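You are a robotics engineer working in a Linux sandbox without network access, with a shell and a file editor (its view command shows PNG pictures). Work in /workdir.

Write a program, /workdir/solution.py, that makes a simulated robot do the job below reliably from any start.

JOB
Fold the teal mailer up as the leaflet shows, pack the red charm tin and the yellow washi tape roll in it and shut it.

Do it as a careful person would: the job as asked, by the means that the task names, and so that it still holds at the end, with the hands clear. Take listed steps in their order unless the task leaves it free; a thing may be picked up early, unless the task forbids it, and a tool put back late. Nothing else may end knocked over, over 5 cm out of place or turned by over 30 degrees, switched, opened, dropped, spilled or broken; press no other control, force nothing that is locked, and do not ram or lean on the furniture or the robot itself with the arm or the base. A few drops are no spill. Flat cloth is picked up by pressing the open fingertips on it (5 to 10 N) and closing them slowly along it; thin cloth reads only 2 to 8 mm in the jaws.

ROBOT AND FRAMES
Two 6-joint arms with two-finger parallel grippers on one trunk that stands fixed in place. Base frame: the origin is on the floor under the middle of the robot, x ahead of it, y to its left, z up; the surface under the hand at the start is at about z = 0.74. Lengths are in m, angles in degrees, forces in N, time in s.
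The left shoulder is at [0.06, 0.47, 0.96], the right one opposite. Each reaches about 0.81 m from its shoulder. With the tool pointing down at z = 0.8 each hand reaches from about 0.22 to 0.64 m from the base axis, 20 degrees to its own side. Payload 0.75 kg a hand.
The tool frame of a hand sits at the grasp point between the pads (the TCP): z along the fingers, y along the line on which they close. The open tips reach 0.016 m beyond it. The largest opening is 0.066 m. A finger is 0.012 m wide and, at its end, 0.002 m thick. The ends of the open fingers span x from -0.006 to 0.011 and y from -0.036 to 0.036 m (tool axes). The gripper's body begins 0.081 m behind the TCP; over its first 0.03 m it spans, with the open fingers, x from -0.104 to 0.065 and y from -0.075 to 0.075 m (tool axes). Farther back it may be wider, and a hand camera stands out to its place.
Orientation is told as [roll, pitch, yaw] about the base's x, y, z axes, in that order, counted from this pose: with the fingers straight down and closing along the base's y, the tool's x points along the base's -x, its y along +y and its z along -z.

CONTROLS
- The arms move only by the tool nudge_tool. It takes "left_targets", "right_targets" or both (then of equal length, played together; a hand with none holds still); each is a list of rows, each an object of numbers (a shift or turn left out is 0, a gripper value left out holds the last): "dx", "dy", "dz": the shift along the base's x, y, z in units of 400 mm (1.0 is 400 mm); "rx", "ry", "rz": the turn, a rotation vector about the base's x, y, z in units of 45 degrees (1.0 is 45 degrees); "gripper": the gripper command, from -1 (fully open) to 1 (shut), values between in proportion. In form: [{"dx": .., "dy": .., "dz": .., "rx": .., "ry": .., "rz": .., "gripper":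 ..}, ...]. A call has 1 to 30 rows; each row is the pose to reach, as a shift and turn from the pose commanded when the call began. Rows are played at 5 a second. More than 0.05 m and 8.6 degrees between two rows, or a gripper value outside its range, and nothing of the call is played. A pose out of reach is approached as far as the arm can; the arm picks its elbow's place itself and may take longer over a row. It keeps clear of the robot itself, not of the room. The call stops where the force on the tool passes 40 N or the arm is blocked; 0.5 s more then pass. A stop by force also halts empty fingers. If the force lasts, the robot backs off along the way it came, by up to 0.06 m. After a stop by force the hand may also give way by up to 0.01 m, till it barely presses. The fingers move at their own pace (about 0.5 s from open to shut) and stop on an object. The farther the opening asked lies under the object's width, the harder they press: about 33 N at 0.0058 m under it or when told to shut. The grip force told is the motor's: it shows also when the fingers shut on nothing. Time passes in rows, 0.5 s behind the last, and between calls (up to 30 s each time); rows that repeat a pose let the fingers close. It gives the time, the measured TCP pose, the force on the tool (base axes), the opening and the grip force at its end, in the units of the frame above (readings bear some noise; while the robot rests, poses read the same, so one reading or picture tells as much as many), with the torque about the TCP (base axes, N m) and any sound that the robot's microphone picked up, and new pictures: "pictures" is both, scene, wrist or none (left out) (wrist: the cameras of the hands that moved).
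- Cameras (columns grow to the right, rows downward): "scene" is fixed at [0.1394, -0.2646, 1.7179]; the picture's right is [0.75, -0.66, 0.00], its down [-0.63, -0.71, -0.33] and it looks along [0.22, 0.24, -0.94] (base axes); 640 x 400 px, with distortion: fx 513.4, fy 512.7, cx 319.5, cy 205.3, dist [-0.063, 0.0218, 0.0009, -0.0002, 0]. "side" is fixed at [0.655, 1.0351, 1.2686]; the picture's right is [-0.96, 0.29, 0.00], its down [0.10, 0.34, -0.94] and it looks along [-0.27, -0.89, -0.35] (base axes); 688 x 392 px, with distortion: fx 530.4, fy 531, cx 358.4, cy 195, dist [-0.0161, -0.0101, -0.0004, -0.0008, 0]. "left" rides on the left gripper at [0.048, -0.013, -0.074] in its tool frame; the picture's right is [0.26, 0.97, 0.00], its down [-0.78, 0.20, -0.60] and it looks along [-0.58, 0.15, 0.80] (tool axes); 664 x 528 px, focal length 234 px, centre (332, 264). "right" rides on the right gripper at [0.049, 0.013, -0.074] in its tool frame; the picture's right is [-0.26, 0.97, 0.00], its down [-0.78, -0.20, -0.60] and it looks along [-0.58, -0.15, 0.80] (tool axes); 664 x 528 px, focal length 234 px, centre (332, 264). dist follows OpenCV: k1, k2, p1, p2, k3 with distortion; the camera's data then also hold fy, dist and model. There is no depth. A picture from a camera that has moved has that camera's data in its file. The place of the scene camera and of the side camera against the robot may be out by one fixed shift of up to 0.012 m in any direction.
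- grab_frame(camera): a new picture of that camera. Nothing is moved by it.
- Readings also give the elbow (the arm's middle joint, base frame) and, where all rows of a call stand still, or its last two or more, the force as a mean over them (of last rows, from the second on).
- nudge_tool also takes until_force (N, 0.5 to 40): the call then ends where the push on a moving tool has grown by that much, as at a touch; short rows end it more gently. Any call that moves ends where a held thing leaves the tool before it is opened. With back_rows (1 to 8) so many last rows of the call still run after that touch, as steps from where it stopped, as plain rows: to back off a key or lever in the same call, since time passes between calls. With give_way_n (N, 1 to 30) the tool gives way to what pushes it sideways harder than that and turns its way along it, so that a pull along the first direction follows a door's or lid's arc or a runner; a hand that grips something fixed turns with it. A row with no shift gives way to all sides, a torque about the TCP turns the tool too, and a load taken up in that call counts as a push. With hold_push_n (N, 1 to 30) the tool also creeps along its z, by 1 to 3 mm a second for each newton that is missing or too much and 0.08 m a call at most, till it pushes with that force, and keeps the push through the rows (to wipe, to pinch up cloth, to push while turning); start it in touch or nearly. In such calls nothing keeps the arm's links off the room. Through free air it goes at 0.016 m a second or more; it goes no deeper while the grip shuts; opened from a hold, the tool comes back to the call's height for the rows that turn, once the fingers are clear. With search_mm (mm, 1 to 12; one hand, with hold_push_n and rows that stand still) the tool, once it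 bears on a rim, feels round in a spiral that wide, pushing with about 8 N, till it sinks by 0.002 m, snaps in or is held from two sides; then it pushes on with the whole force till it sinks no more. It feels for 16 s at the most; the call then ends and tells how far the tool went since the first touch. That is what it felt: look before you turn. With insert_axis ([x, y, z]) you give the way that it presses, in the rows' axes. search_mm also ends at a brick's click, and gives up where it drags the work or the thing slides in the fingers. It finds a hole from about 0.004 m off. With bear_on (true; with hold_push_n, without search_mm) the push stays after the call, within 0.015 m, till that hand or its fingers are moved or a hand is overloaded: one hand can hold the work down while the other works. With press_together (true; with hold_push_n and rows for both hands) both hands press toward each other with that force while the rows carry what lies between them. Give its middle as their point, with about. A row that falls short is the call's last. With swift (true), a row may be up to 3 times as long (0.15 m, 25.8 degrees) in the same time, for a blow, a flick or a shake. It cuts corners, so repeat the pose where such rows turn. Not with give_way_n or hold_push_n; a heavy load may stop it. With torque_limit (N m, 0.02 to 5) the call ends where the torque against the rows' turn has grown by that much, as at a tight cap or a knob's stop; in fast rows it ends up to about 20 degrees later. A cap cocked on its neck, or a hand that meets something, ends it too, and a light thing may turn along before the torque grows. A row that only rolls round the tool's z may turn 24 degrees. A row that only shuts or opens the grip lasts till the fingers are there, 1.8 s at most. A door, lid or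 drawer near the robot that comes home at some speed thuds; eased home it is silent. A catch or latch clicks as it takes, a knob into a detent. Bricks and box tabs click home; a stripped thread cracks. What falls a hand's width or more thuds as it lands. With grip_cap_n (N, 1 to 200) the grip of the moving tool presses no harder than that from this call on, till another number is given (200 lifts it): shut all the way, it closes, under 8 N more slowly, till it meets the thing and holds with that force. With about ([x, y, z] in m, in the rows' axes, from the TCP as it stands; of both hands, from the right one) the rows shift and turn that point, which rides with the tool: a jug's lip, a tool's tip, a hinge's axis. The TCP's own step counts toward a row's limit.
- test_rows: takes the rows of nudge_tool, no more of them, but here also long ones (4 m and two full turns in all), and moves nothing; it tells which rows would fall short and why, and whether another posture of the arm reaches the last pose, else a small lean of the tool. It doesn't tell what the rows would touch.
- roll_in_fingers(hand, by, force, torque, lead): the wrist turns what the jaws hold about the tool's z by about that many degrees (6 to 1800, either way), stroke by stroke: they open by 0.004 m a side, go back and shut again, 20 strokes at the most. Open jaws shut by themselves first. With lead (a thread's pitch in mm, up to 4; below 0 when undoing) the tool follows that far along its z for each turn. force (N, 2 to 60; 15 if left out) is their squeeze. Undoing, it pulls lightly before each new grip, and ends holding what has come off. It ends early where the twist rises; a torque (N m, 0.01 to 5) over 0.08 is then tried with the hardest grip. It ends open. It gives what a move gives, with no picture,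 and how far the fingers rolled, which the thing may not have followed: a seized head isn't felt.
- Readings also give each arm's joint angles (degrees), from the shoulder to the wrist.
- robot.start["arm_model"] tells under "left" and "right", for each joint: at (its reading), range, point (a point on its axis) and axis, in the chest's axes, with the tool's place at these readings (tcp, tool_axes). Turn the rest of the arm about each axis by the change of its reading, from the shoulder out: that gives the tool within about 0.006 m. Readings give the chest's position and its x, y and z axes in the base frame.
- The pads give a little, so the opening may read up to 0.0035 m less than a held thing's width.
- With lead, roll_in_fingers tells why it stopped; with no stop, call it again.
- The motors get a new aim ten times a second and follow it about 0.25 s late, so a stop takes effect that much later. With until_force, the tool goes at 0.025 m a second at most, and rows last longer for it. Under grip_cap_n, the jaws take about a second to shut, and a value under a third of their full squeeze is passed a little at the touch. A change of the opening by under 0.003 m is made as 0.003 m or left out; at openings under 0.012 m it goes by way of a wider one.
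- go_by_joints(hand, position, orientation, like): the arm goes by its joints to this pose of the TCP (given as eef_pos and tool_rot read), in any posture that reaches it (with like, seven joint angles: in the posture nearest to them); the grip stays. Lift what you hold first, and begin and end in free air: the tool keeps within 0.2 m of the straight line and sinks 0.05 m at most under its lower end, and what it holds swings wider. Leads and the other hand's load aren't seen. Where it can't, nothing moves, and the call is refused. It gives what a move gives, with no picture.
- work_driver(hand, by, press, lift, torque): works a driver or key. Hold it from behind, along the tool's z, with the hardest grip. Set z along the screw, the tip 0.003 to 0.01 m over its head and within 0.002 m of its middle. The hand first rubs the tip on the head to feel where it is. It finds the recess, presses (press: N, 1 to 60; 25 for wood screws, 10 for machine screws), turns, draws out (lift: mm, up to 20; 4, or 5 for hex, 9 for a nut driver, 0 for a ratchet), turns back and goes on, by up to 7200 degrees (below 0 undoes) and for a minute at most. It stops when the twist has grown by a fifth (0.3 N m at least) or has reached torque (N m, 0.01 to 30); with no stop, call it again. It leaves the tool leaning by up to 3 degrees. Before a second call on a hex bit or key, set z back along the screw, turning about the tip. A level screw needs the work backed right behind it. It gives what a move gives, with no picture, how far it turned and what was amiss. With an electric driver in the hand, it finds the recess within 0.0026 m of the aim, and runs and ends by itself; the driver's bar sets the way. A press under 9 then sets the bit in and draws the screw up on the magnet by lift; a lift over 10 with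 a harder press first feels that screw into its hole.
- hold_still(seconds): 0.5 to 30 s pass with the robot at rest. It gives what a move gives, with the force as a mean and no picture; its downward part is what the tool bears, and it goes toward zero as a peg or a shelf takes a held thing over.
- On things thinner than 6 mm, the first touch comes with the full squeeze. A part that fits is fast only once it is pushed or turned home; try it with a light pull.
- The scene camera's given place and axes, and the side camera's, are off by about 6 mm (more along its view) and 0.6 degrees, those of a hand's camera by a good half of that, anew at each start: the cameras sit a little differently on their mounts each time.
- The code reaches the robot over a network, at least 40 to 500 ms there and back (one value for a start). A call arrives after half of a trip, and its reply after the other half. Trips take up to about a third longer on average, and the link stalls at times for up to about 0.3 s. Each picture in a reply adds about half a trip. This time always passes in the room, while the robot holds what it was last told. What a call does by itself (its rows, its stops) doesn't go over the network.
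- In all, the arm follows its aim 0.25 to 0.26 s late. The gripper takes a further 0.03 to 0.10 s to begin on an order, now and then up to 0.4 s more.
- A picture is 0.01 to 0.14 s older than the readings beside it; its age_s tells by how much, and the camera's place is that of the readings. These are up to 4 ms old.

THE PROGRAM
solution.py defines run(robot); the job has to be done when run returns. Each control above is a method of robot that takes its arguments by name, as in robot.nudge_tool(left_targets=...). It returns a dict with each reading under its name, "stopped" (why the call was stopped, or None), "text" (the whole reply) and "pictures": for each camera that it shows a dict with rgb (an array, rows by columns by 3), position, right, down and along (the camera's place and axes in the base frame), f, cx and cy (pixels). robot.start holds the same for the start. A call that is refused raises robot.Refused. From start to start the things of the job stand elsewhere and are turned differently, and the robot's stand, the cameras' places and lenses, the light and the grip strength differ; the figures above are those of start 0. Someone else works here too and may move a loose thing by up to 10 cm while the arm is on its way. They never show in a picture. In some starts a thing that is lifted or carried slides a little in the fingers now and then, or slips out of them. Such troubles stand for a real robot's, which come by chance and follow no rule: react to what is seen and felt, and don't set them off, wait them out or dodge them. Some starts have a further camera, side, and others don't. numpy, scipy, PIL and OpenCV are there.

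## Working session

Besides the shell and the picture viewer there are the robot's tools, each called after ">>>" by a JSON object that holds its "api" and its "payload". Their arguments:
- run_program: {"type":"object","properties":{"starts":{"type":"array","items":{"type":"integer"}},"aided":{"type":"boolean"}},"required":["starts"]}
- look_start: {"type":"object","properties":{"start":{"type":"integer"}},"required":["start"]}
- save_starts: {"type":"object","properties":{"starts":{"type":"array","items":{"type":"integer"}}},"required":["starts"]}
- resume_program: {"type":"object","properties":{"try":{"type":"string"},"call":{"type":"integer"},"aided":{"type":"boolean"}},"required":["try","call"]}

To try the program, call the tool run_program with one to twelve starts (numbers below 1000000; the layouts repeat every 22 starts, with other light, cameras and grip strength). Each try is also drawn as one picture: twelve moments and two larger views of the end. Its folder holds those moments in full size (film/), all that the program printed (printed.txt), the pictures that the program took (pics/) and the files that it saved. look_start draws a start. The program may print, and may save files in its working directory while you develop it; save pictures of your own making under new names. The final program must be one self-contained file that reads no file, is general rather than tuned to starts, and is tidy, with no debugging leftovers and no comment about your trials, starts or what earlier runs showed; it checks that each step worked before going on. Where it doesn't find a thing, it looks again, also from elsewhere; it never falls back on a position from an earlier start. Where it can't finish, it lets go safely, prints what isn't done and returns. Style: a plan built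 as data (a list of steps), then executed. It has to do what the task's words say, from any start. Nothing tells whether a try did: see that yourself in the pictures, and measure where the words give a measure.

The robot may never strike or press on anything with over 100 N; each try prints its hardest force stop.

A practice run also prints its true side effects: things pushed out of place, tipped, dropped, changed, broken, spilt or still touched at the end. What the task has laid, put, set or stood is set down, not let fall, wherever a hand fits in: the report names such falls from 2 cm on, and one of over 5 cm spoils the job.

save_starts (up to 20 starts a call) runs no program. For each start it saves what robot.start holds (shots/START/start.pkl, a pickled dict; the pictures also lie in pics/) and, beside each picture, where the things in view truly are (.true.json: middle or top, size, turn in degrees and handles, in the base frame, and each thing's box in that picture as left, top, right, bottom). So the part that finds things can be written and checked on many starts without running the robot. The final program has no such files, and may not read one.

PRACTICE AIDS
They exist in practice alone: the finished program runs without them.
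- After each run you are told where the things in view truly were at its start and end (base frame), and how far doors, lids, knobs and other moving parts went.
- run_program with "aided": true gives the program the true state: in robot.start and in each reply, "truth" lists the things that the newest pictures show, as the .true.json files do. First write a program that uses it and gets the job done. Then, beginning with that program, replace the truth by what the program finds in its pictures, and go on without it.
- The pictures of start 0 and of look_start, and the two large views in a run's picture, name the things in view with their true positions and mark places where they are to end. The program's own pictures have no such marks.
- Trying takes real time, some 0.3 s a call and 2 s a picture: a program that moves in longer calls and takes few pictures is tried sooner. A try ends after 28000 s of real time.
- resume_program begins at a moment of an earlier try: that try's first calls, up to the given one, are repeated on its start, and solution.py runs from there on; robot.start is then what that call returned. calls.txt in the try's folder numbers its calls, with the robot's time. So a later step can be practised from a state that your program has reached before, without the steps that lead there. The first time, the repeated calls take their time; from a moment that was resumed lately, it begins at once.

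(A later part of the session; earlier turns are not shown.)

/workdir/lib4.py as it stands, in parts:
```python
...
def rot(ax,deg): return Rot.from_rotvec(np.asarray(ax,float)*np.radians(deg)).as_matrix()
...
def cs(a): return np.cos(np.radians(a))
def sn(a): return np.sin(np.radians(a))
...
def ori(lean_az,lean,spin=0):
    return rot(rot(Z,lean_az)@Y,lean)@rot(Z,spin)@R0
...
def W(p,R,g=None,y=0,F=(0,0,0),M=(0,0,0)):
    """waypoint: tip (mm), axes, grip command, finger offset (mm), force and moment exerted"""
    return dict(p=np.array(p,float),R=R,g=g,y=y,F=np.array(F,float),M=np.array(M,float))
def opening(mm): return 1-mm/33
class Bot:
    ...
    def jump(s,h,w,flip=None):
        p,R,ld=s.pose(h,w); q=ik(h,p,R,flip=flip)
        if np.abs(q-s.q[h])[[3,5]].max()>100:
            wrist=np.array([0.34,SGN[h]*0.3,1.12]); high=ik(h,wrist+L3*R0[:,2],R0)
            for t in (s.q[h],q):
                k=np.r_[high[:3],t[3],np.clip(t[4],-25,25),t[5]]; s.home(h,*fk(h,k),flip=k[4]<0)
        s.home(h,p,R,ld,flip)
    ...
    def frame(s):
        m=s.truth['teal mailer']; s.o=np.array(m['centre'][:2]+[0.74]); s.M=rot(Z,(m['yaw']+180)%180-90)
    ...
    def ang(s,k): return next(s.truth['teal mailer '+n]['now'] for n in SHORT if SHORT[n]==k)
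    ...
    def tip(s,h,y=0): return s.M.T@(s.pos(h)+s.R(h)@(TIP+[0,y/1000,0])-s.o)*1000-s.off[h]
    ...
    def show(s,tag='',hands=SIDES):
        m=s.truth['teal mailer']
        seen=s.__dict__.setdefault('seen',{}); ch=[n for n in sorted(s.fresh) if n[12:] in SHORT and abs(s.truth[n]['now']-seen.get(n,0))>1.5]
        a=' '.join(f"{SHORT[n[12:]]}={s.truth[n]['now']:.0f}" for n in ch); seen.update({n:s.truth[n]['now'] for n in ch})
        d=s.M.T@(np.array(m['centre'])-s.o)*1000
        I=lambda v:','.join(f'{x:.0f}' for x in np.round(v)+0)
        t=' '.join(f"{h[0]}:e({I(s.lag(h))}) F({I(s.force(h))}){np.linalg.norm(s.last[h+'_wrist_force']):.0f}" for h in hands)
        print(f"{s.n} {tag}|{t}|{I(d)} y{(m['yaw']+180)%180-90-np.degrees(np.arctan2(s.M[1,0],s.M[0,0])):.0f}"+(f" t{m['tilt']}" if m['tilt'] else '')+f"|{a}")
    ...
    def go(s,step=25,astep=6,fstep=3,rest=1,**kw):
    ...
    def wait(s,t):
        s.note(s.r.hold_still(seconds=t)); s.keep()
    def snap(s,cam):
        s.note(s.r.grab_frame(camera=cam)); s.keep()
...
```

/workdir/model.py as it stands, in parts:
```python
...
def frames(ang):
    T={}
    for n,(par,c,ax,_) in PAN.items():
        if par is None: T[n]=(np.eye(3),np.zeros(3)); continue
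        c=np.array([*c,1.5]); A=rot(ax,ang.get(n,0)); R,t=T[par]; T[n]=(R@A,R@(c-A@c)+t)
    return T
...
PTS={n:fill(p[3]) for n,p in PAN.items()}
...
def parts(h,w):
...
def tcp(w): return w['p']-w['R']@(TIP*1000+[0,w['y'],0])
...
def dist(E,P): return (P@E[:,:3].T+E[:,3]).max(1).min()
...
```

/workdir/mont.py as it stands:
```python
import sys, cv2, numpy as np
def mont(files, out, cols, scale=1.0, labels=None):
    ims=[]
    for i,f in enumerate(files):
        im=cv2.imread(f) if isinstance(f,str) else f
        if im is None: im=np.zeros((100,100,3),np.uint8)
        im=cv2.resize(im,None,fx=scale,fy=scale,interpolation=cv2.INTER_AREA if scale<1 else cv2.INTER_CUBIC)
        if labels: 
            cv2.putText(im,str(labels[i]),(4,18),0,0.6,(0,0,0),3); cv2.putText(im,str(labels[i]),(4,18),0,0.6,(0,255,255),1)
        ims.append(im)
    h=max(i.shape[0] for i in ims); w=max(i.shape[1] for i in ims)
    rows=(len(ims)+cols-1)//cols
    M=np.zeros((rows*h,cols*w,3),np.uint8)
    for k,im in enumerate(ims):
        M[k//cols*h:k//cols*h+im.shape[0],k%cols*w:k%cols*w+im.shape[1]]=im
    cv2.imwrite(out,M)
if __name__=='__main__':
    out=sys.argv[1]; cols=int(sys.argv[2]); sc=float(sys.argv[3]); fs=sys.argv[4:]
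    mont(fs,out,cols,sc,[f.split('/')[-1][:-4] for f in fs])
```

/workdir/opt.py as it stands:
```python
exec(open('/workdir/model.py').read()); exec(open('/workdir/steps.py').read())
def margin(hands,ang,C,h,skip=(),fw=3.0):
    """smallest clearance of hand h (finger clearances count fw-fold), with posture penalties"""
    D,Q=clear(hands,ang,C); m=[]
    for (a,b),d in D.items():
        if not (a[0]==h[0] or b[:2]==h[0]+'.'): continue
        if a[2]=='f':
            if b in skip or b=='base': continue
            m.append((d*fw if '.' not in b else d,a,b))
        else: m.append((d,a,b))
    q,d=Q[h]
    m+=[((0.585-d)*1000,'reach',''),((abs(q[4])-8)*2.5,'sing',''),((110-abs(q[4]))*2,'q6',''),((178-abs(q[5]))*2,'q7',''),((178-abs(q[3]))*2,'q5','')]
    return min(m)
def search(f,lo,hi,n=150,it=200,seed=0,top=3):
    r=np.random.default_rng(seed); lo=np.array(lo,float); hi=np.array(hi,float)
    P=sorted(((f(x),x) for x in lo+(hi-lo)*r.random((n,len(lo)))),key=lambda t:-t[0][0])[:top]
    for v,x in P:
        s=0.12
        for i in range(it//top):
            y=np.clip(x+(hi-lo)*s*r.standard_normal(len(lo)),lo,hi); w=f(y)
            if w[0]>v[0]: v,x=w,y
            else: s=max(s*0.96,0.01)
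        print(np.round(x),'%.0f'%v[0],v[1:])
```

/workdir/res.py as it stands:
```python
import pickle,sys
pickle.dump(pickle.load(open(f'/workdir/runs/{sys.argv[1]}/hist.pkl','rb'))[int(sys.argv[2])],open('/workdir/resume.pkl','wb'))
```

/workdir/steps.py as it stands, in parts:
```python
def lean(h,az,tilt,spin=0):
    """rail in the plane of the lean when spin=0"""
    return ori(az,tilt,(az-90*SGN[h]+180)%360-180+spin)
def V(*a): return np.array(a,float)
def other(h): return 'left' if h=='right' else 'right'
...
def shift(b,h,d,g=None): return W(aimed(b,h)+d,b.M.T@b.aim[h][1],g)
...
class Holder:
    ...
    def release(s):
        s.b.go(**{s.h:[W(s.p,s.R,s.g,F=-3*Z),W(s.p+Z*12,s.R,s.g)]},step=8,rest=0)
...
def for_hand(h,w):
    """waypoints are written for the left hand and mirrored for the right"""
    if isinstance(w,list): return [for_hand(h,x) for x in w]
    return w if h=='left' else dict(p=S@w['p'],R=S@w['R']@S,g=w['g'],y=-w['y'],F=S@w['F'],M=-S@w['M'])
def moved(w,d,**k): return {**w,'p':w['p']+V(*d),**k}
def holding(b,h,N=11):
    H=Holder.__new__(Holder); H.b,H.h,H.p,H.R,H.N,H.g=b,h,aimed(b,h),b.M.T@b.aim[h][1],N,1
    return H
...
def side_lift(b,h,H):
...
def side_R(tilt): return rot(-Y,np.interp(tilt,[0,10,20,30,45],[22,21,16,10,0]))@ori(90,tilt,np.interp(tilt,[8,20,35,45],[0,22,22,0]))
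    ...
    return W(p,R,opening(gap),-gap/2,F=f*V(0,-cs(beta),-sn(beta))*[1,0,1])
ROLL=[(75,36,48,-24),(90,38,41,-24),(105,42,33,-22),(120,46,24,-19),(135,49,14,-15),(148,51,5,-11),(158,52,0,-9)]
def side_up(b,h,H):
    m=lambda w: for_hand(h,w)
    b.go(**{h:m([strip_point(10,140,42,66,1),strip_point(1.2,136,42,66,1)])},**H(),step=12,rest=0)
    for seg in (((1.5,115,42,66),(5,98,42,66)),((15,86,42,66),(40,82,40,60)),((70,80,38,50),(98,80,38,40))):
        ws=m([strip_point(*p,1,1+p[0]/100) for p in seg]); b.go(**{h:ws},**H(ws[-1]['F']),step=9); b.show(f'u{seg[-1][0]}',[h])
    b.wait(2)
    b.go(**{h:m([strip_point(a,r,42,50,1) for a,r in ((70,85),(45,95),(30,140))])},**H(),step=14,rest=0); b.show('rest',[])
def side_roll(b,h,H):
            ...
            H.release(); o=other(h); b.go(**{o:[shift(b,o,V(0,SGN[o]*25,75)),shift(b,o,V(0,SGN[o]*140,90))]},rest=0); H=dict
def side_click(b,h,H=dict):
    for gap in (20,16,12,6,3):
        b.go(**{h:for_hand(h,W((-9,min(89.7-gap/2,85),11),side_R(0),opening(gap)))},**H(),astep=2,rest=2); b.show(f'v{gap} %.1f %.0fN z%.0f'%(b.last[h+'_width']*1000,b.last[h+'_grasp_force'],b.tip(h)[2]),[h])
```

>>> {"api": "resume_program", "payload": {"try": "037_start19", "call": 142, "aided": true}}

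```text
start 19: the program ran to its end; ended at 316 s after 22 calls; force stops 0; side effects: swap box front is still touched; picture: runs/038_start19/film.png
truly, at the start (base frame, m): teal mailer middle [0.351, 0.036, 0.741], turned -95.0 degrees; red charm tin middle [0.399, -0.3, 0.749], turned -104.0 degrees; teal mailer inside top [0.355, 0.035, 0.743], turned -95.0 degrees; yellow washi tape roll middle [0.412, 0.369, 0.748], turned -105.0 degrees; teal mailer left wall top middle [0.363, 0.186, 0.741], turned to 0.0 degrees (shut 90.0, open 0.0); teal mailer left inner wall middle [0.366, 0.218, 0.741], turned to 0.0 degrees (shut 90.0, open 0.0); teal mailer left outer wall middle [0.361, 0.153, 0.741], turned to -0.0 degrees (shut 90.0, open 0.0); teal mailer left back ear middle [0.444, 0.138, 0.741], turned to 0.0 degrees (shut 90.0, open 0.0); teal mailer left front ear middle [0.275, 0.152, 0.741], turned to -0.0 degrees (shut 90.0, open 0.0); teal mailer left lid wing middle [0.53, 0.12, 0.741], turned to 0.0 degrees (shut 90.0, open 0.0); teal mailer back wall middle [0.437, 0.029, 0.741], turned to -0.0 degrees (shut 90.0, open 0.0); teal mailer front wall middle [0.265, 0.043, 0.741], turned to 0.0 degrees (shut 90.0, open 0.0); teal mailer right wall top middle [0.338, -0.115, 0.741], turned to 0.0 degrees (shut 90.0, open 0.0); teal mailer right inner wall middle [0.336, -0.147, 0.741], turned to 0.0 degrees (shut 90.0, open 0.0); teal mailer right outer wall middle [0.341, -0.082, 0.741], turned to -0.0 degrees (shut 90.0, open 0.0); teal mailer right front ear middle [0.257, -0.067, 0.741], turned to -0.0 degrees (shut 90.0, open 0.0)
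truly, at the end (base frame, m): teal mailer middle [0.41, 0.0, 0.741], turned -81.0 degrees; red charm tin middle [0.399, -0.3, 0.749], turned -104.0 degrees; teal mailer inside top [0.414, 0.001, 0.743], turned -81.0 degrees; yellow washi tape roll middle [0.412, 0.369, 0.748], turned -105.0 degrees; teal mailer left front ear middle [0.365, 0.079, 0.771], turned to 89.5 degrees (shut 90.0, open 0.0); teal mailer left outer wall middle [0.397, 0.088, 0.771], turned to 89.6 degrees (shut 90.0, open 0.0); teal mailer left inner wall middle [0.398, 0.081, 0.773], turned to 101.4 degrees (shut 90.0, open 0.0); teal mailer left wall top middle [0.398, 0.084, 0.801], turned to 77.7 degrees (shut 90.0, open 0.0); teal mailer left back ear middle [0.431, 0.089, 0.772], turned to 89.5 degrees (shut 90.0, open 0.0); teal mailer front wall middle [0.353, -0.009, 0.771], turned to 86.4 degrees (shut 90.0, open 0.0); teal mailer back wall middle [0.469, 0.009, 0.771], turned to 84.6 degrees (shut 90.0, open 0.0); teal mailer right front ear middle [0.39, -0.088, 0.771], turned to 91.1 degrees (shut 90.0, open 0.0); teal mailer left lid wing middle [0.461, 0.108, 0.856], turned to 1.3 degrees (shut 90.0, open 0.0); teal mailer right lid wing middle [0.491, -0.087, 0.856], turned to 1.0 degrees (shut 90.0, open 0.0); teal mailer right inner wall middle [0.438, -0.181, 0.742], turned to 0.5 degrees (shut 90.0, open 0.0); teal mailer right wall top middle [0.433, -0.149, 0.742], turned to 0.5 degrees (shut 90.0, open 0.0)
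truly, parts that move: teal mailer left wall top turns from 90 (shut) to 0 (open) degrees: 0 at the start, -0.2 to 98.4 on the way, 77.7 at the end; teal mailer left inner wall turns from 90 (shut) to 0 (open) degrees: 0 at the start, -0.1 to 109 on the way, 101.4 at the end; teal mailer left outer wall turns from 90 (shut) to 0 (open) degrees: -0 at the start, -0 to 90.5 on the way, 89.6 at the end; teal mailer left back ear turns from 90 (shut) to 0 (open) degrees: 0 at the start, -8 to 152.5 on the way, 89.5 at the end; teal mailer left front ear turns from 90 (shut) to 0 (open) degrees: -0 at the start, -32.8 to 151.5 on the way, 89.5 at the end; teal mailer left lid wing turns from 90 (shut) to 0 (open) degrees: 0 at the start, 0 to 10.6 on the way, 1.3 at the end; teal mailer back wall turns from 90 (shut) to 0 (open) degrees: -0 at the start, -0 to 92.4 on the way, 84.6 at the end; teal mailer front wall turns from 90 (shut) to 0 (open) degrees: 0 at the start, 0 to 148.1 on the way, 86.4 at the end
144 over|l:e(2,0,1) F(-2,-1,-1)8|1,1,1 y-0|B=85 F=88 eLB=90 eLF=90 iL=34 oL=90 tL=16 eRB=78 eRF=92
145 r75 63 z68|l:e(4,3,-3) F(0,-3,-2)9|1,1,1 y-0|iL=36 tL=43
146 r90 60 z61|l:e(6,4,-1) F(0,-4,-6)4|1,1,1 y-0|iL=38 tL=54
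147 r105 61 z52|l:e(7,4,1) F(3,-10,-11)3|1,1,1 y-0|tL=72
148 r120 58 z37|l:e(-1,0,-2) F(-4,6,7)8|1,0,1 y1|iL=35 tL=92
151 r135 47 z27|l:e(-2,-2,0) F(1,-1,-8)7|6,1,1 y2|iL=42 tL=96
152 r148 36 z18|l:e(-2,-2,0) F(0,2,1)8|9,4,1 y2|iL=51 tL=98
153 r158 27 z16|l:e(-3,-5,3) F(1,0,-5)8|10,1,1 y2|iL=61
  STOPPED stopped in row 3 (left hand): the held thing left the tool; the commanded pose is now the 
155 v20 20.2 3N z16|l:e(-1,-5,5) F(1,1,-4)10|11,1,1 y1|iL=86 oL=89 tL=82
156 v16 17.4 7N z15|l:e(-1,-5,4) F(0,1,-2)9|11,2,1 y1|iL=94 tL=76
  STOPPED stopped in row 3 (left hand): the held thing left the tool; the commanded pose is now the 
158 v12 13.7 1N z14|l:e(0,-2,3) F(1,0,-1)8|13,3,2 y2|iL=109 tL=70
159 v6 8.4 18N z13|l:e(0,-3,2) F(1,0,-1)6|13,4,2 y3|tL=72
160 v3 8.4 18N z13|l:e(0,-3,2) F(1,0,-1)5|13,4,1 y3|
164 open||13,5,1 y3|F=86 iL=101 tL=78
```

```bash
cd /workdir && cat > e26.py <<'EOF'
def run(robot):
    b=Bot(robot); b.go(left=shift(b,'left',Z*70)); b.snap('scene'); b.frame(); b.show('out',[]); b.off['left'][:]=0
    R=side_R(0); g=opening(4)
    b.go(left=[W((-5,85,80),R,g),W((-5,85,68),R,g)],rest=3); b.snap('left')
    for N in (3,7,12,18):
        r=b.go(left=W((-5,85,61),R,g,F=-Z*N),step=4,rest=3); b.show(f'N{N} z{b.tip("left")[2]:.1f}',['left'])
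    print(r['text']); print([k for k in r if 'left' not in k and 'right' not in k])
    b.wait(5); b.go(left=W((-5,85,90),R,g)); b.wait(3); b.snap('scene'); b.show('end',[]); print(b.ang('tL'),b.ang('iL'))
    b.go(left=W((-20,10,110),ori(-130,25,0),-1)); b.snap('left')
EOF
cat lib4.py steps.py e26.py > solution.py; python3 res.py 038_start19 164
```

```text
(no output)
```

>>> {"api": "resume_program", "payload": {"try": "038_start19", "call": 164, "aided": true}}

```text
start 19: the program ran to its end; ended at 337 s after 14 calls; force stops 0; side effects: none; picture: runs/039_start19/film.png
truly, at the start (base frame, m): teal mailer middle [0.351, 0.036, 0.741], turned -95.0 degrees; red charm tin middle [0.399, -0.3, 0.749], turned -104.0 degrees; teal mailer inside top [0.355, 0.035, 0.743], turned -95.0 degrees; yellow washi tape roll middle [0.412, 0.369, 0.748], turned -105.0 degrees; teal mailer left wall top middle [0.363, 0.186, 0.741], turned to 0.0 degrees (shut 90.0, open 0.0); teal mailer left inner wall middle [0.366, 0.218, 0.741], turned to 0.0 degrees (shut 90.0, open 0.0); teal mailer left outer wall middle [0.361, 0.153, 0.741], turned to -0.0 degrees (shut 90.0, open 0.0); teal mailer left back ear middle [0.444, 0.138, 0.741], turned to 0.0 degrees (shut 90.0, open 0.0); teal mailer left front ear middle [0.275, 0.152, 0.741], turned to -0.0 degrees (shut 90.0, open 0.0); teal mailer left lid wing middle [0.53, 0.12, 0.741], turned to 0.0 degrees (shut 90.0, open 0.0); teal mailer back wall middle [0.437, 0.029, 0.741], turned to -0.0 degrees (shut 90.0, open 0.0); teal mailer front wall middle [0.265, 0.043, 0.741], turned to 0.0 degrees (shut 90.0, open 0.0); teal mailer right wall top middle [0.338, -0.115, 0.741], turned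 to 0.0 degrees (shut 90.0, open 0.0); teal mailer right inner wall middle [0.336, -0.147, 0.741], turned to 0.0 degrees (shut 90.0, open 0.0); teal mailer right outer wall middle [0.341, -0.082, 0.741], turned to -0.0 degrees (shut 90.0, open 0.0); teal mailer right front ear middle [0.257, -0.067, 0.741], turned to -0.0 degrees (shut 90.0, open 0.0)
truly, at the end (base frame, m): teal mailer middle [0.41, 0.0, 0.741], turned -81.0 degrees; red charm tin middle [0.399, -0.3, 0.749], turned -104.0 degrees; teal mailer inside top [0.414, 0.0, 0.743], turned -81.0 degrees; yellow washi tape roll middle [0.412, 0.369, 0.748], turned -105.0 degrees; teal mailer lid middle [0.47, 0.009, 0.855], turned to 0.3 degrees (shut 90.0, open 0.0); teal mailer left wall top middle [0.398, 0.084, 0.801], turned to 80.4 degrees (shut 90.0, open 0.0); teal mailer front wall middle [0.353, -0.009, 0.771], turned to 88.0 degrees (shut 90.0, open 0.0); teal mailer left inner wall middle [0.398, 0.08, 0.773], turned to 98.8 degrees (shut 90.0, open 0.0); teal mailer left front ear middle [0.366, 0.079, 0.771], turned to 89.5 degrees (shut 90.0, open 0.0); teal mailer left lid wing middle [0.455, 0.106, 0.856], turned to 1.3 degrees (shut 90.0, open 0.0); teal mailer left outer wall middle [0.397, 0.087, 0.771], turned to 89.6 degrees (shut 90.0, open 0.0); teal mailer tuck flap middle [0.473, 0.009, 0.936], turned to -0.0 degrees (shut 90.0, open 0.0); teal mailer right lid wing middle [0.484, -0.089, 0.856], turned to 1.0 degrees (shut 90.0, open 0.0); teal mailer right front ear middle [0.391, -0.089, 0.771], turned to 91.1 degrees (shut 90.0, open 0.0); teal mailer right inner wall middle [0.438, -0.181, 0.742], turned to 0.5 degrees (shut 90.0, open 0.0); teal mailer right wall top middle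 [0.433, -0.149, 0.742], turned to 0.4 degrees (shut 90.0, open 0.0)
truly, parts that move: teal mailer left wall top turns from 90 (shut) to 0 (open) degrees: 0 at the start, 0 to 98.4 on the way, 80.4 at the end; teal mailer left inner wall turns from 90 (shut) to 0 (open) degrees: 0 at the start, 0 to 109 on the way, 98.8 at the end; teal mailer left outer wall turns from 90 (shut) to 0 (open) degrees: -0 at the start, -0 to 90.5 on the way, 89.6 at the end; teal mailer left back ear turns from 90 (shut) to 0 (open) degrees: 0 at the start, 0 to 90.4 on the way, 89.5 at the end; teal mailer left front ear turns from 90 (shut) to 0 (open) degrees: -0 at the start, -0 to 90.1 on the way, 89.5 at the end; teal mailer left lid wing turns from 90 (shut) to 0 (open) degrees: 0 at the start, 0 to 1.4 on the way, 1.3 at the end; teal mailer back wall turns from 90 (shut) to 0 (open) degrees: -0 at the start, -0 to 87.7 on the way, 87.7 at the end; teal mailer front wall turns from 90 (shut) to 0 (open) degrees: 0 at the start, 0 to 88.2 on the way, 88 at the end
166 out||0,0,1 y0|F=86 eLB=90 eLF=90 iL=101 oL=90 tL=78 eRF=91
  ! heard: click, click
169 N3 z63.7|l:e(1,1,3) F(1,-2,-7)18|0,0,1 y0|B=87 iL=99 tL=80
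170 N7 z63.5|l:e(1,1,3) F(1,-1,-11)24|0,0,1 y0|
171 N12 z63.4|l:e(1,1,2) F(1,-2,-17)29|0,0,1 y0|
172 N18 z63.3|l:e(1,1,2) F(1,-1,-21)38|0,0,1 y0|
clock: 324.8
left_eef_pos: [0.3887, 0.0833, 0.8189]
left_tool_rot: [0.1, -22.2, 8.8]
left_wrist_force: [-6.6, 9.1, 36.3]
left_mean force: [-5.8, 8.19, 35.37]
left_moment: [-0.09, 0.07, -0.08]
left_width: 0.0039
left_grasp_force: 0.1
left_joint angles: [57.5, 35.6, 0.0, 87.9, -26.6, 50.5, 82.3]
left_elbow: [0.18, 0.282, 1.1692]
right_eef_pos: [0.3975, -0.1687, 0.8594]
right_tool_rot: [-24.1, -0.3, 176.0]
right_wrist_force: [-0.7, -0.4, 0.3]
right_mean force: [-0.63, 0.02, 0.03]
right_moment: [-0.01, -0.04, -0.01]
right_width: 0.0
right_grasp_force: 21.1
right_joint angles: [33.5, 20.0, 0.0, 106.8, 29.1, 42.0, -162.5]
right_elbow: [0.1919, -0.3822, 1.2211]
left joints allow a turn about the tool's z of: [250.0, -90.0]
chest position: [-0.0006, 0.0001, 0.9601]
chest axes: [[1.0, 0.0, 0.0005], [0.0, 1.0, 0.0], [-0.0005, 0.0, 1.0]]
['stopped', 'text', 'clock', 'chest position', 'chest axes', 'truth', 'pictures']
176 end||0,0,1 y0|F=88
80.4 98.8
```

```bash
cd /workdir
python3 - <<'EOF'
s=open('steps.py').read()
s=s.replace("ROLL=[(75,36,48,-24),(90,38,41,-24),(105,42,33,-22),(120,46,24,-19),(135,49,14,-15),(148,51,5,-11),(158,52,0,-9)]","ROLL=[(75,36,48,-22),(90,38,41,-20),(105,42,33,-17),(120,46,24,-13),(135,49,14,-12),(148,51,5,-11),(158,52,0,-10)]")
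i=s.index('def side_click')
s=s[:i]+'''def side_click(b,h):
    m=lambda w: for_hand(h,w); R=side_R(0)
    for gap in (20,13,6):
        b.go(**{h:m(W((-10,min(89.7-gap/2,85),11),R,opening(gap)))},astep=2,rest=2); b.show(f'v{gap} %.1f %.0fN z%.0f'%(b.last[h+'_width']*1000,b.last[h+'_grasp_force'],b.tip(h)[2]),[h])
    b.go(**{h:[shift(b,h,0*Z,opening(g)) for g in (12,18,18)]}); b.go(**{h:shift(b,h,Z*65)}); b.snap('scene'); b.frame(); b.show('out',[])
    g=opening(4); b.go(**{h:m([W((-5,85,76),R,g),W((-5,85,68),R,g)])},rest=2)
    b.go(**{h:m(W((-5,85,61),R,g,F=-Z*3))},step=4,rest=3); b.show(f'z{b.tip(h)[2]:.1f}',[h])
    b.go(**{h:m([W((-5,85,80),R,g),W((-20,170,110),R,g)])},rest=0)
def side(b,h):
    o=other(h); so=SGN[o]; b.snap('scene'); b.frame()
    H=Holder(b,o,(-6,so*13,3),lean(o,so*100,24,180),up=90)
    side_lift(b,h,H); side_up(b,h,H); side_roll(b,h,H); side_click(b,h)
'''
open('steps.py','w').write(s)
EOF
cat > e27.py <<'EOF'
def run(robot):
    b=Bot(robot); b.go(left=shift(b,'left',V(0,120,20)),right=shift(b,'right',V(0,-60,0))); side(b,'right'); b.snap('scene'); b.show('end')
EOF
cat lib4.py steps.py e27.py > solution.py; python3 res.py 039_start19 176
```

```text
(no output)
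```

>>> {"api": "resume_program", "payload": {"try": "039_start19", "call": 176, "aided": true}}

```text
start 19: the program ran to its end; ended at 415 s after 46 calls; force stops 0; side effects: none; picture: runs/040_start19/film.png
truly, at the start (base frame, m): teal mailer middle [0.351, 0.036, 0.741], turned -95.0 degrees; red charm tin middle [0.399, -0.3, 0.749], turned -104.0 degrees; teal mailer inside top [0.355, 0.035, 0.743], turned -95.0 degrees; yellow washi tape roll middle [0.412, 0.369, 0.748], turned -105.0 degrees; teal mailer left wall top middle [0.363, 0.186, 0.741], turned to 0.0 degrees (shut 90.0, open 0.0); teal mailer left inner wall middle [0.366, 0.218, 0.741], turned to 0.0 degrees (shut 90.0, open 0.0); teal mailer left outer wall middle [0.361, 0.153, 0.741], turned to -0.0 degrees (shut 90.0, open 0.0); teal mailer left back ear middle [0.444, 0.138, 0.741], turned to 0.0 degrees (shut 90.0, open 0.0); teal mailer left front ear middle [0.275, 0.152, 0.741], turned to -0.0 degrees (shut 90.0, open 0.0); teal mailer left lid wing middle [0.53, 0.12, 0.741], turned to 0.0 degrees (shut 90.0, open 0.0); teal mailer back wall middle [0.437, 0.029, 0.741], turned to -0.0 degrees (shut 90.0, open 0.0); teal mailer front wall middle [0.265, 0.043, 0.741], turned to 0.0 degrees (shut 90.0, open 0.0); teal mailer right wall top middle [0.338, -0.115, 0.741], turned to 0.0 degrees (shut 90.0, open 0.0); teal mailer right inner wall middle [0.336, -0.147, 0.741], turned to 0.0 degrees (shut 90.0, open 0.0); teal mailer right outer wall middle [0.341, -0.082, 0.741], turned to -0.0 degrees (shut 90.0, open 0.0); teal mailer right front ear middle [0.257, -0.067, 0.741], turned to -0.0 degrees (shut 90.0, open 0.0)
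truly, at the end (base frame, m): teal mailer middle [0.413, 0.006, 0.741], turned -79.0 degrees; red charm tin middle [0.399, -0.3, 0.749], turned -104.0 degrees; teal mailer inside top [0.417, 0.007, 0.743], turned -79.0 degrees; yellow washi tape roll middle [0.412, 0.369, 0.748], turned -105.0 degrees; teal mailer left lid wing middle [0.45, 0.114, 0.856], turned to 1.2 degrees (shut 90.0, open 0.0); teal mailer left wall top middle [0.396, 0.09, 0.801], turned to 80.6 degrees (shut 90.0, open 0.0); teal mailer right wall top middle [0.43, -0.077, 0.801], turned to 81.5 degrees (shut 90.0, open 0.0); teal mailer right lid wing middle [0.49, -0.079, 0.856], turned to 0.9 degrees (shut 90.0, open 0.0); teal mailer left outer wall middle [0.396, 0.093, 0.771], turned to 89.6 degrees (shut 90.0, open 0.0); teal mailer left inner wall middle [0.397, 0.086, 0.773], turned to 98.6 degrees (shut 90.0, open 0.0); teal mailer left front ear middle [0.365, 0.083, 0.77], turned to 89.5 degrees (shut 90.0, open 0.0); teal mailer left back ear middle [0.428, 0.096, 0.77], turned to 89.5 degrees (shut 90.0, open 0.0); teal mailer right outer wall middle [0.431, -0.081, 0.771], turned to 89.6 degrees (shut 90.0, open 0.0); teal mailer right front ear middle [0.399, -0.084, 0.77], turned to 89.5 degrees (shut 90.0, open 0.0); teal mailer right inner wall middle [0.429, -0.074, 0.773], turned to 97.7 degrees (shut 90.0, open 0.0); teal mailer right back ear middle [0.461, -0.071, 0.77], turned to 89.5 degrees (shut 90.0, open 0.0)
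truly, parts that move: teal mailer left wall top turns from 90 (shut) to 0 (open) degrees: 0 at the start, 0 to 80.6 on the way, 80.6 at the end; teal mailer left inner wall turns from 90 (shut) to 0 (open) degrees: 0 at the start, 0 to 101.4 on the way, 98.6 at the end; teal mailer left outer wall turns from 90 (shut) to 0 (open) degrees: -0 at the start, -0 to 90.5 on the way, 89.6 at the end; teal mailer left back ear turns from 90 (shut) to 0 (open) degrees: 0 at the start, 0 to 90.1 on the way, 89.5 at the end; teal mailer left front ear turns from 90 (shut) to 0 (open) degrees: -0 at the start, -0 to 90.1 on the way, 89.5 at the end; teal mailer left lid wing turns from 90 (shut) to 0 (open) degrees: 0 at the start, 0 to 1.3 on the way, 1.2 at the end; teal mailer back wall turns from 90 (shut) to 0 (open) degrees: -0 at the start, -0 to 88 on the way, 87.9 at the end; teal mailer front wall turns from 90 (shut) to 0 (open) degrees: 0 at the start, 0 to 89.2 on the way, 89.2 at the end
190 pre|l:e(0,-1,0) F(-1,-6,-13)12 r:e(-1,-1,0) F(4,10,-12)21|1,-2,1 y0|B=88 F=88 eLB=90 eLF=90 iL=99 oL=90 tL=80 eRB=78 eRF=91
191 a 12 r 62|r:e(1,-1,1) F(4,10,-6)10|1,-2,1 y0|iR=4 oR=3 tR=4
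192 a 24 r 62|r:e(1,-1,1) F(3,9,-5)10|1,-2,1 y0|iR=11 tR=11
193 a 38 r 61|r:e(1,1,2) F(0,6,-3)6|1,-2,1 y0|iR=17 oR=0 tR=23
194 a 54 r 58|r:e(0,5,1) F(-3,2,1)6|1,-2,1 y0|oR=10 tR=27
195 rest||1,-2,1 y0|iR=4 oR=0 tR=9
197 u5|r:e(2,-1,2) F(0,1,-3)5|1,-2,1 y0|iR=7 oR=4 tR=13
198 u40|r:e(3,-3,0) F(0,2,-2)6|1,-2,1 y0|iR=10 oR=31 tR=19
199 u98|r:e(-1,-2,1) F(1,4,-4)17|1,-2,1 y0|iR=8 oR=90 tR=22
201 rest||1,-2,1 y0|eRB=84 iR=5 oR=46 tR=10
203 over|r:e(4,-5,0) F(1,5,-4)12|1,-2,1 y0|eRB=90 iR=13 oR=90 tR=38
204 r75 63 z69|r:e(3,-4,-2) F(-2,0,1)9|1,-2,1 y0|tR=72
205 r90 63 z61|r:e(1,-3,-1) F(2,3,-8)3|1,-2,1 y0|tR=82
206 r105 63 z50|r:e(1,-3,-1) F(-2,-1,1)7|1,-2,1 y0|tR=96
207 r120 58 z39|r:e(0,-3,0) F(7,7,-15)6|1,-2,1 y0|iR=19 tR=99
210 r135 47 z27|r:e(-1,1,0) F(-2,-2,1)7|9,4,1 y-4|iR=36
211 r148 36 z19|r:e(-2,2,0) F(0,-1,-4)9|9,3,1 y-4|iR=50
212 r158 28 z17|r:e(-1,5,3) F(-2,-3,3)11|8,6,1 y-3|iR=59
213 v20 21.6 8N z17|r:e(1,5,6) F(-3,-4,2)11|8,7,1 y-2|eRF=89 iR=78 oR=89 tR=87
214 v13 15.1 11N z18|r:e(2,6,7) F(0,-1,-4)8|7,7,2 y-1|iR=99 tR=74
215 v6 8.7 14N z17|r:e(2,5,6) F(0,-1,-2)7|4,7,2 y2 t1|iR=106
218 out||0,0,1 y0|iR=100 tR=79
  ! heard: click, click
220 z64.1|r:e(0,0,3) F(0,0,-5)13|0,0,1 y0|iR=98 tR=82
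222 end|l:e(0,2,1) F(0,-1,-3)4 r:e(2,0,0) F(-2,-1,0)10|0,-1,1 y0|
```

```bash
cd /workdir
cat >> steps.py <<'EOF'
BOX={'B':88,'F':89,'eLF':90,'eLB':90,'eRF':90,'eRB':90,'oL':90,'tL':81,'iL':99,'oR':90,'tR':81,'iR':99}
def lid_point(L,a,w,d,off=0):
    """a point of the left wing: a along the lid, d from the wing's crease, off from its outer face"""
    return V(58.5,0,60.5)+rot(-Y,L-2)@V(-d*sn(w)+off*cs(w),77+d*cs(w)+off*sn(w),a)
EOF
cat > t.py <<'EOF'
exec(open('/workdir/opt.py').read())
Hd=W((-6,-13,3),lean('right',-100,24,180),1)
ST=[(0,-14,0),(0,0,0),(5,45,45),(0,90,90),(-8,148,148)]
def wp(x,L,w,wc,a=27,d=30):
    t=np.clip(w/148,0,1); p=np.array(x[:3])+t*np.array(x[3:])
    return W(lid_point(L,a,w,d,3.5),lean('left',*p),1)
def flank(w,L,wc):
    T=frames({**BOX,'Lid':L,'wL':wc}); A,t=T['wL']; P=PTS['wL']@A.T+t; P=P[np.linalg.norm(P-w['p'],axis=1)>14]
    return min(dist(E,(P-tcp(w))@w['R']) for n,(E,S) in parts('left',0).items() if n[0]=='f')-1.5
def f(x):
    m=[]
    for L,w,wc in ST:
        p=wp(x,L,w,wc); m.append(margin({'left':p,'right':Hd},{**BOX,'Lid':L,'wL':wc},(400,0),'left',skip=('wL',),fw=2.5)+(w,))
        m.append((flank(p,L,wc)*3+10,'flank','',w))
    return min(m)
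search(f,(40,35,-180,0,-25,-40),(120,85,180,70,25,40),n=200,it=600,top=4)
EOF
time python3 t.py
```

```text
[ 55.  70. 110.  48. -16. -34.] 18 ('flank', '', 0)
[ 57.  79.  23.  68. -13. -19.] 18 ('flank', '', 0)
[53. 63. 26. 64. -0. 10.] 16 ('flank', '', 0)
[ 57.  78.  25.  65. -19.   8.] 17 ('flank', '', 0)
real	0m52.624s
user	0m52.572s
sys	0m0.089s
```

```bash
cd /workdir && cat >> steps.py <<'EOF'
def wing_point(w,L=0,a=27,d=30,**k):
    t=np.clip(w/148,0,1)
    return W(lid_point(L,a,w,d,3.5),lean('left',54+62*t,64,26+8*t),1,**k)
def wing(b,h,H,top=150,hold=5):
    key='w'+h[0].upper(); m=lambda w: for_hand(h,w); w=wing_point(-25,0,d=32)
    b.jump(h,m(moved(w,(15,70,15),g=None))); b.go(**{h:m([moved(w,(10,45,8)),w])},**H(),step=12,rest=0)
    ws=m([wing_point(e,L,F=V(-cs(e),-sn(e),0)*(0.7+3.5*e/150)) for e,L in ((0,0),(30,4),(60,4),(90,0),(120,-4),(top,-8))])
    for seg in (ws[:2],ws[2:4],ws[4:]):
        b.go(**{h:seg},**H(seg[-1]['F']),step=8); b.show('w',[h])
    b.wait(hold); b.show('held',[h]); w=wing_point(55)
    b.go(**{h:m([wing_point(110,-3),wing_point(80),w,moved(w,(-5,50,15)),moved(w,(-20,90,60))])},**H(),step=12); b.snap('scene'); b.show(key,[])
def floor_holder(b,o):
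    so=SGN[o]; b.snap('scene'); b.frame()
    return Holder(b,o,(-6,so*13,3),lean(o,so*100,24,180),up=90)
def leave(b,H):
    H.release(); o=H.h; b.go(**{o:[shift(b,o,V(0,SGN[o]*10,75)),shift(b,o,V(-20,SGN[o]*20,95)),shift(b,o,V(-40,SGN[o]*170,110))]},rest=0)
EOF
cat > e28.py <<'EOF'
def run(robot):
    b=Bot(robot); H=floor_holder(b,'right'); wing(b,'left',H); leave(b,H); b.snap('scene'); b.show('end')
EOF
cat lib4.py steps.py e28.py > solution.py; python3 res.py 040_start19 222
```

```text
(no output)
```

>>> {"api": "resume_program", "payload": {"try": "040_start19", "call": 222, "aided": true}}

```text
start 19: the program ran to its end; ended at 453 s after 19 calls; force stops 0; side effects: none; picture: runs/041_start19/film.png
truly, at the start (base frame, m): teal mailer middle [0.351, 0.036, 0.741], turned -95.0 degrees; red charm tin middle [0.399, -0.3, 0.749], turned -104.0 degrees; teal mailer inside top [0.355, 0.035, 0.743], turned -95.0 degrees; yellow washi tape roll middle [0.412, 0.369, 0.748], turned -105.0 degrees; teal mailer left wall top middle [0.363, 0.186, 0.741], turned to 0.0 degrees (shut 90.0, open 0.0); teal mailer left inner wall middle [0.366, 0.218, 0.741], turned to 0.0 degrees (shut 90.0, open 0.0); teal mailer left outer wall middle [0.361, 0.153, 0.741], turned to -0.0 degrees (shut 90.0, open 0.0); teal mailer left back ear middle [0.444, 0.138, 0.741], turned to 0.0 degrees (shut 90.0, open 0.0); teal mailer left front ear middle [0.275, 0.152, 0.741], turned to -0.0 degrees (shut 90.0, open 0.0); teal mailer left lid wing middle [0.53, 0.12, 0.741], turned to 0.0 degrees (shut 90.0, open 0.0); teal mailer back wall middle [0.437, 0.029, 0.741], turned to -0.0 degrees (shut 90.0, open 0.0); teal mailer front wall middle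 [0.265, 0.043, 0.741], turned to 0.0 degrees (shut 90.0, open 0.0); teal mailer right wall top middle [0.338, -0.115, 0.741], turned to 0.0 degrees (shut 90.0, open 0.0); teal mailer right inner wall middle [0.336, -0.147, 0.741], turned to 0.0 degrees (shut 90.0, open 0.0); teal mailer right outer wall middle [0.341, -0.082, 0.741], turned to -0.0 degrees (shut 90.0, open 0.0); teal mailer right front ear middle [0.257, -0.067, 0.741], turned to -0.0 degrees (shut 90.0, open 0.0)
truly, at the end (base frame, m): teal mailer middle [0.414, 0.007, 0.741], turned -79.0 degrees; red charm tin middle [0.399, -0.3, 0.749], turned -104.0 degrees; teal mailer inside top [0.418, 0.007, 0.743], turned -79.0 degrees; yellow washi tape roll middle [0.412, 0.369, 0.748], turned -105.0 degrees; teal mailer left lid wing middle [0.435, 0.108, 0.856], turned to 31.3 degrees (shut 90.0, open 0.0); teal mailer right wall top middle [0.431, -0.077, 0.801], turned to 81.6 degrees (shut 90.0, open 0.0); teal mailer right lid wing middle [0.484, -0.08, 0.856], turned to 0.9 degrees (shut 90.0, open 0.0); teal mailer right front ear middle [0.4, -0.083, 0.77], turned to 89.5 degrees (shut 90.0, open 0.0); teal mailer left wall top middle [0.397, 0.09, 0.801], turned to 80.6 degrees (shut 90.0, open 0.0); teal mailer right outer wall middle [0.432, -0.08, 0.771], turned to 89.6 degrees (shut 90.0, open 0.0); teal mailer right inner wall middle [0.43, -0.073, 0.772], turned to 97.7 degrees (shut 90.0, open 0.0); teal mailer left outer wall middle [0.397, 0.093, 0.771], turned to 89.6 degrees (shut 90.0, open 0.0); teal mailer right back ear middle [0.461, -0.071, 0.769], turned to 89.5 degrees (shut 90.0, open 0.0); teal mailer left back ear middle [0.428, 0.096, 0.769], turned to 89.5 degrees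 (shut 90.0, open 0.0); teal mailer left inner wall middle [0.398, 0.086, 0.773], turned to 98.6 degrees (shut 90.0, open 0.0); teal mailer left front ear middle [0.366, 0.084, 0.77], turned to 89.5 degrees (shut 90.0, open 0.0)
truly, parts that move: teal mailer left wall top turns from 90 (shut) to 0 (open) degrees: 0 at the start, 0 to 80.6 on the way, 80.6 at the end; teal mailer left inner wall turns from 90 (shut) to 0 (open) degrees: 0 at the start, 0 to 98.8 on the way, 98.6 at the end; teal mailer left outer wall turns from 90 (shut) to 0 (open) degrees: -0 at the start, -0 to 89.6 on the way, 89.6 at the end; teal mailer left back ear turns from 90 (shut) to 0 (open) degrees: 0 at the start, 0 to 89.5 on the way, 89.5 at the end; teal mailer left front ear turns from 90 (shut) to 0 (open) degrees: -0 at the start, -0 to 89.5 on the way, 89.5 at the end; teal mailer left lid wing turns from 90 (shut) to 0 (open) degrees: 0 at the start, 0 to 57.5 on the way, 31.3 at the end; teal mailer back wall turns from 90 (shut) to 0 (open) degrees: -0 at the start, -0 to 91.3 on the way, 91 at the end; teal mailer front wall turns from 90 (shut) to 0 (open) degrees: 0 at the start, 0 to 89.4 on the way, 89.4 at the end
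233 w|l:e(4,3,2) F(-1,-3,-1)12|1,2,1 y0|B=91 F=89 eLB=90 iL=99 wL=11 oL=90 tL=81 eRB=90 eRF=90 iR=98 oR=90 tR=82
234 w|l:e(16,9,4) F(0,-11,-4)12|1,2,1 y0|wL=21
235 w|l:e(24,16,3) F(12,-25,-13)14|3,0,1 y-1|wL=57
236 held|l:e(24,16,2) F(11,-24,-12)13|3,-1,1 y-1|
238 wL||1,1,1 y0|eLF=90
241 end|l:e(-1,0,0) F(0,0,-2)6 r:e(1,-1,0) F(-2,-1,-2)9|1,1,1 y0|wL=31
```

```bash
cd /workdir && ls runs/041_start19/film | head -20; cat > e29.py <<'EOF'
def run(robot):
    b=Bot(robot); h='left'; H=holding(b,'right'); b.snap('left'); b.snap('side') if 'side' in robot.start.get('pictures',{}) else None
    w=wing_point(-25,0,d=32); b.go(left=[w,moved(w,(10,45,8))],**H())
    b.go(left=W((20,150,90),ori(100,55,0),-1),**H(),rest=2); b.snap('left'); b.show('look',[])
    b.go(left=W((-5,130,75),ori(135,55,0),-1),**H(),rest=2); b.snap('left')
EOF
cat lib4.py steps.py e29.py > solution.py; python3 res.py 041_start19 234
```

```text
00_335s.png
01_354s.png
02_372s.png
03_393s.png
04_415s.png
05_415s.png
06_415s.png
07_415s.png
08_438s.png
09_448s.png
10_453s.png
11_453s.png
```

>>> {"api": "resume_program", "payload": {"try": "041_start19", "call": 234, "aided": true}}

```text
start 19: the program ran to its end; ended at 443 s after 6 calls; force stops 0; side effects: swap box is still touched; picture: runs/042_start19/film.png
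truly, at the start (base frame, m): teal mailer middle [0.351, 0.036, 0.741], turned -95.0 degrees; red charm tin middle [0.399, -0.3, 0.749], turned -104.0 degrees; teal mailer inside top [0.355, 0.035, 0.743], turned -95.0 degrees; yellow washi tape roll middle [0.412, 0.369, 0.748], turned -105.0 degrees; teal mailer left wall top middle [0.363, 0.186, 0.741], turned to 0.0 degrees (shut 90.0, open 0.0); teal mailer left inner wall middle [0.366, 0.218, 0.741], turned to 0.0 degrees (shut 90.0, open 0.0); teal mailer left outer wall middle [0.361, 0.153, 0.741], turned to -0.0 degrees (shut 90.0, open 0.0); teal mailer left back ear middle [0.444, 0.138, 0.741], turned to 0.0 degrees (shut 90.0, open 0.0); teal mailer left front ear middle [0.275, 0.152, 0.741], turned to -0.0 degrees (shut 90.0, open 0.0); teal mailer left lid wing middle [0.53, 0.12, 0.741], turned to 0.0 degrees (shut 90.0, open 0.0); teal mailer back wall middle [0.437, 0.029, 0.741], turned to -0.0 degrees (shut 90.0, open 0.0); teal mailer front wall middle [0.265, 0.043, 0.741], turned to 0.0 degrees (shut 90.0, open 0.0); teal mailer right wall top middle [0.338, -0.115, 0.741], turned to 0.0 degrees (shut 90.0, open 0.0); teal mailer right inner wall middle [0.336, -0.147, 0.741], turned to 0.0 degrees (shut 90.0, open 0.0); teal mailer right outer wall middle [0.341, -0.082, 0.741], turned to -0.0 degrees (shut 90.0, open 0.0); teal mailer right front ear middle [0.257, -0.067, 0.741], turned to -0.0 degrees (shut 90.0, open 0.0)
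truly, at the end (base frame, m): teal mailer middle [0.414, 0.008, 0.741], turned -78.0 degrees; red charm tin middle [0.399, -0.3, 0.749], turned -104.0 degrees; teal mailer inside top [0.418, 0.008, 0.743], turned -78.0 degrees; yellow washi tape roll middle [0.412, 0.369, 0.748], turned -105.0 degrees; teal mailer front wall middle [0.359, -0.004, 0.771], turned to 89.4 degrees (shut 90.0, open 0.0); teal mailer right inner wall middle [0.431, -0.072, 0.772], turned to 97.7 degrees (shut 90.0, open 0.0); teal mailer left lid wing middle [0.444, 0.114, 0.856], turned to 7.1 degrees (shut 90.0, open 0.0); teal mailer left wall top middle [0.397, 0.091, 0.801], turned to 80.6 degrees (shut 90.0, open 0.0); teal mailer back wall middle [0.469, 0.019, 0.771], turned to 90.9 degrees (shut 90.0, open 0.0); teal mailer right back ear middle [0.462, -0.069, 0.769], turned to 89.5 degrees (shut 90.0, open 0.0); teal mailer right wall top middle [0.431, -0.076, 0.801], turned to 81.5 degrees (shut 90.0, open 0.0); teal mailer left outer wall middle [0.396, 0.094, 0.771], turned to 89.6 degrees (shut 90.0, open 0.0); teal mailer left inner wall middle [0.398, 0.087, 0.773], turned to 98.6 degrees (shut 90.0, open 0.0); teal mailer left back ear middle [0.428, 0.097, 0.769], turned to 89.5 degrees (shut 90.0, open 0.0); teal mailer lid middle [0.466, 0.018, 0.855], turned to 1.4 degrees (shut 90.0, open 0.0); teal mailer right lid wing middle [0.486, -0.078, 0.856], turned to 0.9 degrees (shut 90.0, open 0.0)
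truly, parts that move: teal mailer left wall top turns from 90 (shut) to 0 (open) degrees: 0 at the start, 0 to 80.6 on the way, 80.6 at the end; teal mailer left inner wall turns from 90 (shut) to 0 (open) degrees: 0 at the start, 0 to 98.6 on the way, 98.6 at the end; teal mailer left outer wall turns from 90 (shut) to 0 (open) degrees: -0 at the start, -0 to 89.6 on the way, 89.6 at the end; teal mailer left back ear turns from 90 (shut) to 0 (open) degrees: 0 at the start, 0 to 89.5 on the way, 89.5 at the end; teal mailer left front ear turns from 90 (shut) to 0 (open) degrees: -0 at the start, -0 to -0 on the way, -0 at the end; teal mailer left lid wing turns from 90 (shut) to 0 (open) degrees: 0 at the start, 0 to 21.5 on the way, 7.1 at the end; teal mailer back wall turns from 90 (shut) to 0 (open) degrees: -0 at the start, -0 to 91.3 on the way, 90.9 at the end; teal mailer front wall turns from 90 (shut) to 0 (open) degrees: 0 at the start, 0 to 89.4 on the way, 89.4 at the end
238 look||1,2,1 y1|B=91 F=89 eLB=90 iL=99 wL=7 oL=90 tL=81 eRB=90 eRF=90 iR=98 oR=90 tR=82
  ! left hand out of reach, approached as far as the arm can: row 5 (row 5: joint 4 at its end (1 is at the shoulder); short by 0.008 m and 6.0 degrees)
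```

```bash
cd /workdir && python3 mont.py v/m.png 2 1.0 $(ls runs/042_start19/pics/*left.png | tail -3)
```

```text
(no output)
```

View /workdir/v/m.png

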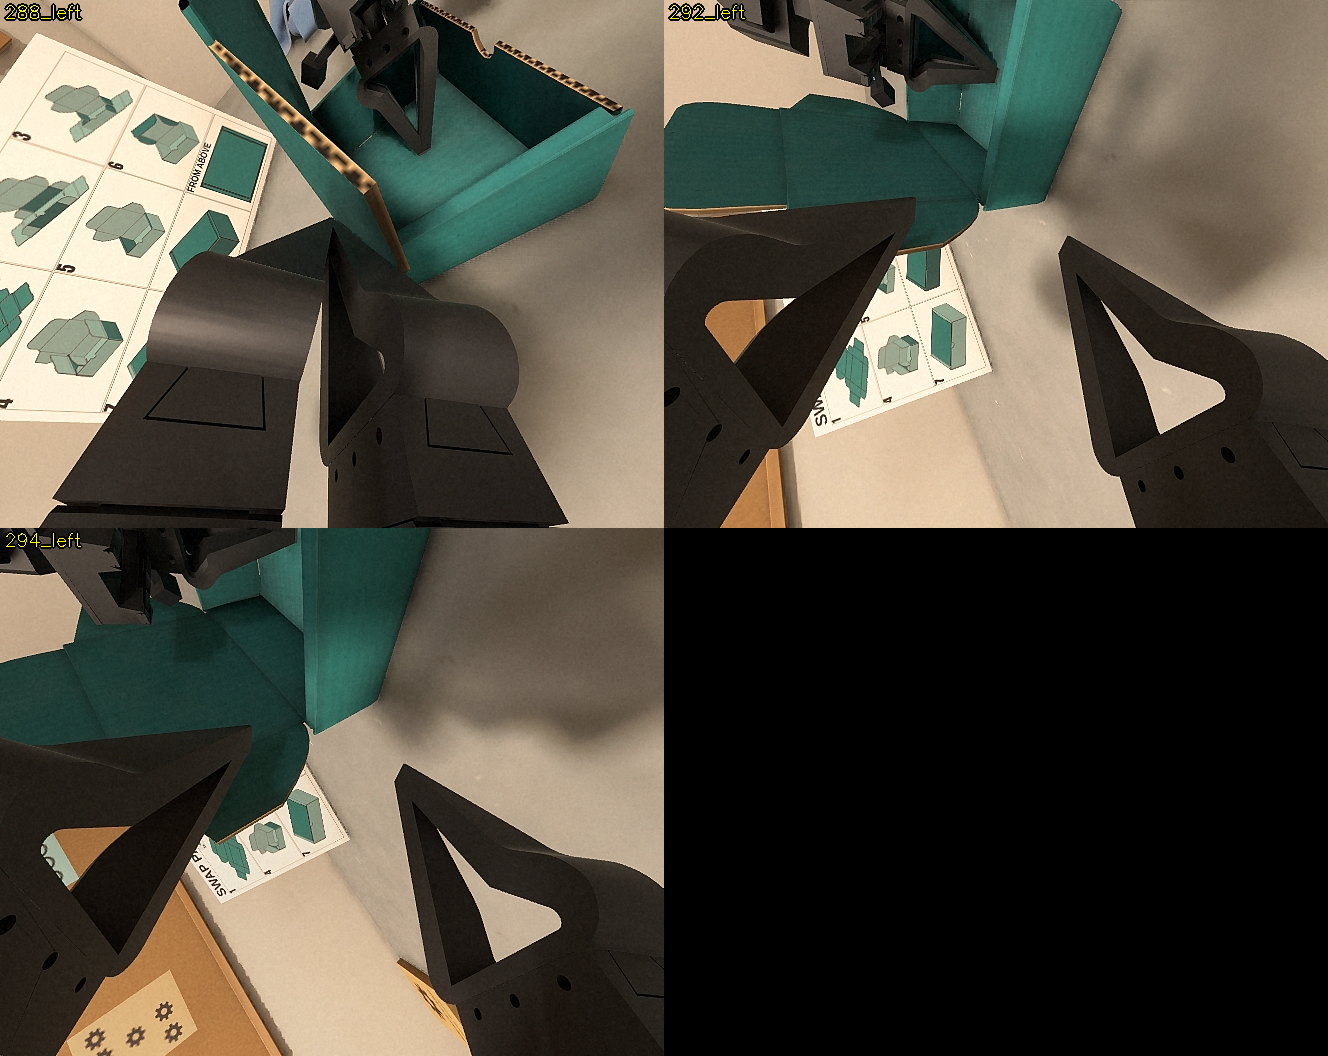

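```bash
cd /workdir && cat > e30.py <<'EOF'
def run(robot):
    b=Bot(robot); h='right'; m=lambda w: for_hand(h,w); R=side_R(0); g=opening(4)
    b.go(**{h:m(W((-5,83,58),R,g,F=-Z*14))},step=20,fstep=20,rest=3); b.show(f'z{b.tip(h)[2]:.1f}',[h]); print(b.ang('tR'),b.ang('iR'))
    b.wait(4); b.snap('scene'); print(b.ang('tR'),b.ang('iR'))
    b.go(**{h:m([W((-5,85,80),R,g),W((-20,170,110),R,g)])},rest=0); b.snap('scene'); print(b.ang('tR'),b.ang('iR'))
EOF
cat lib4.py steps.py e30.py > solution.py; python3 res.py 040_start19 219
```

```text
(no output)
```

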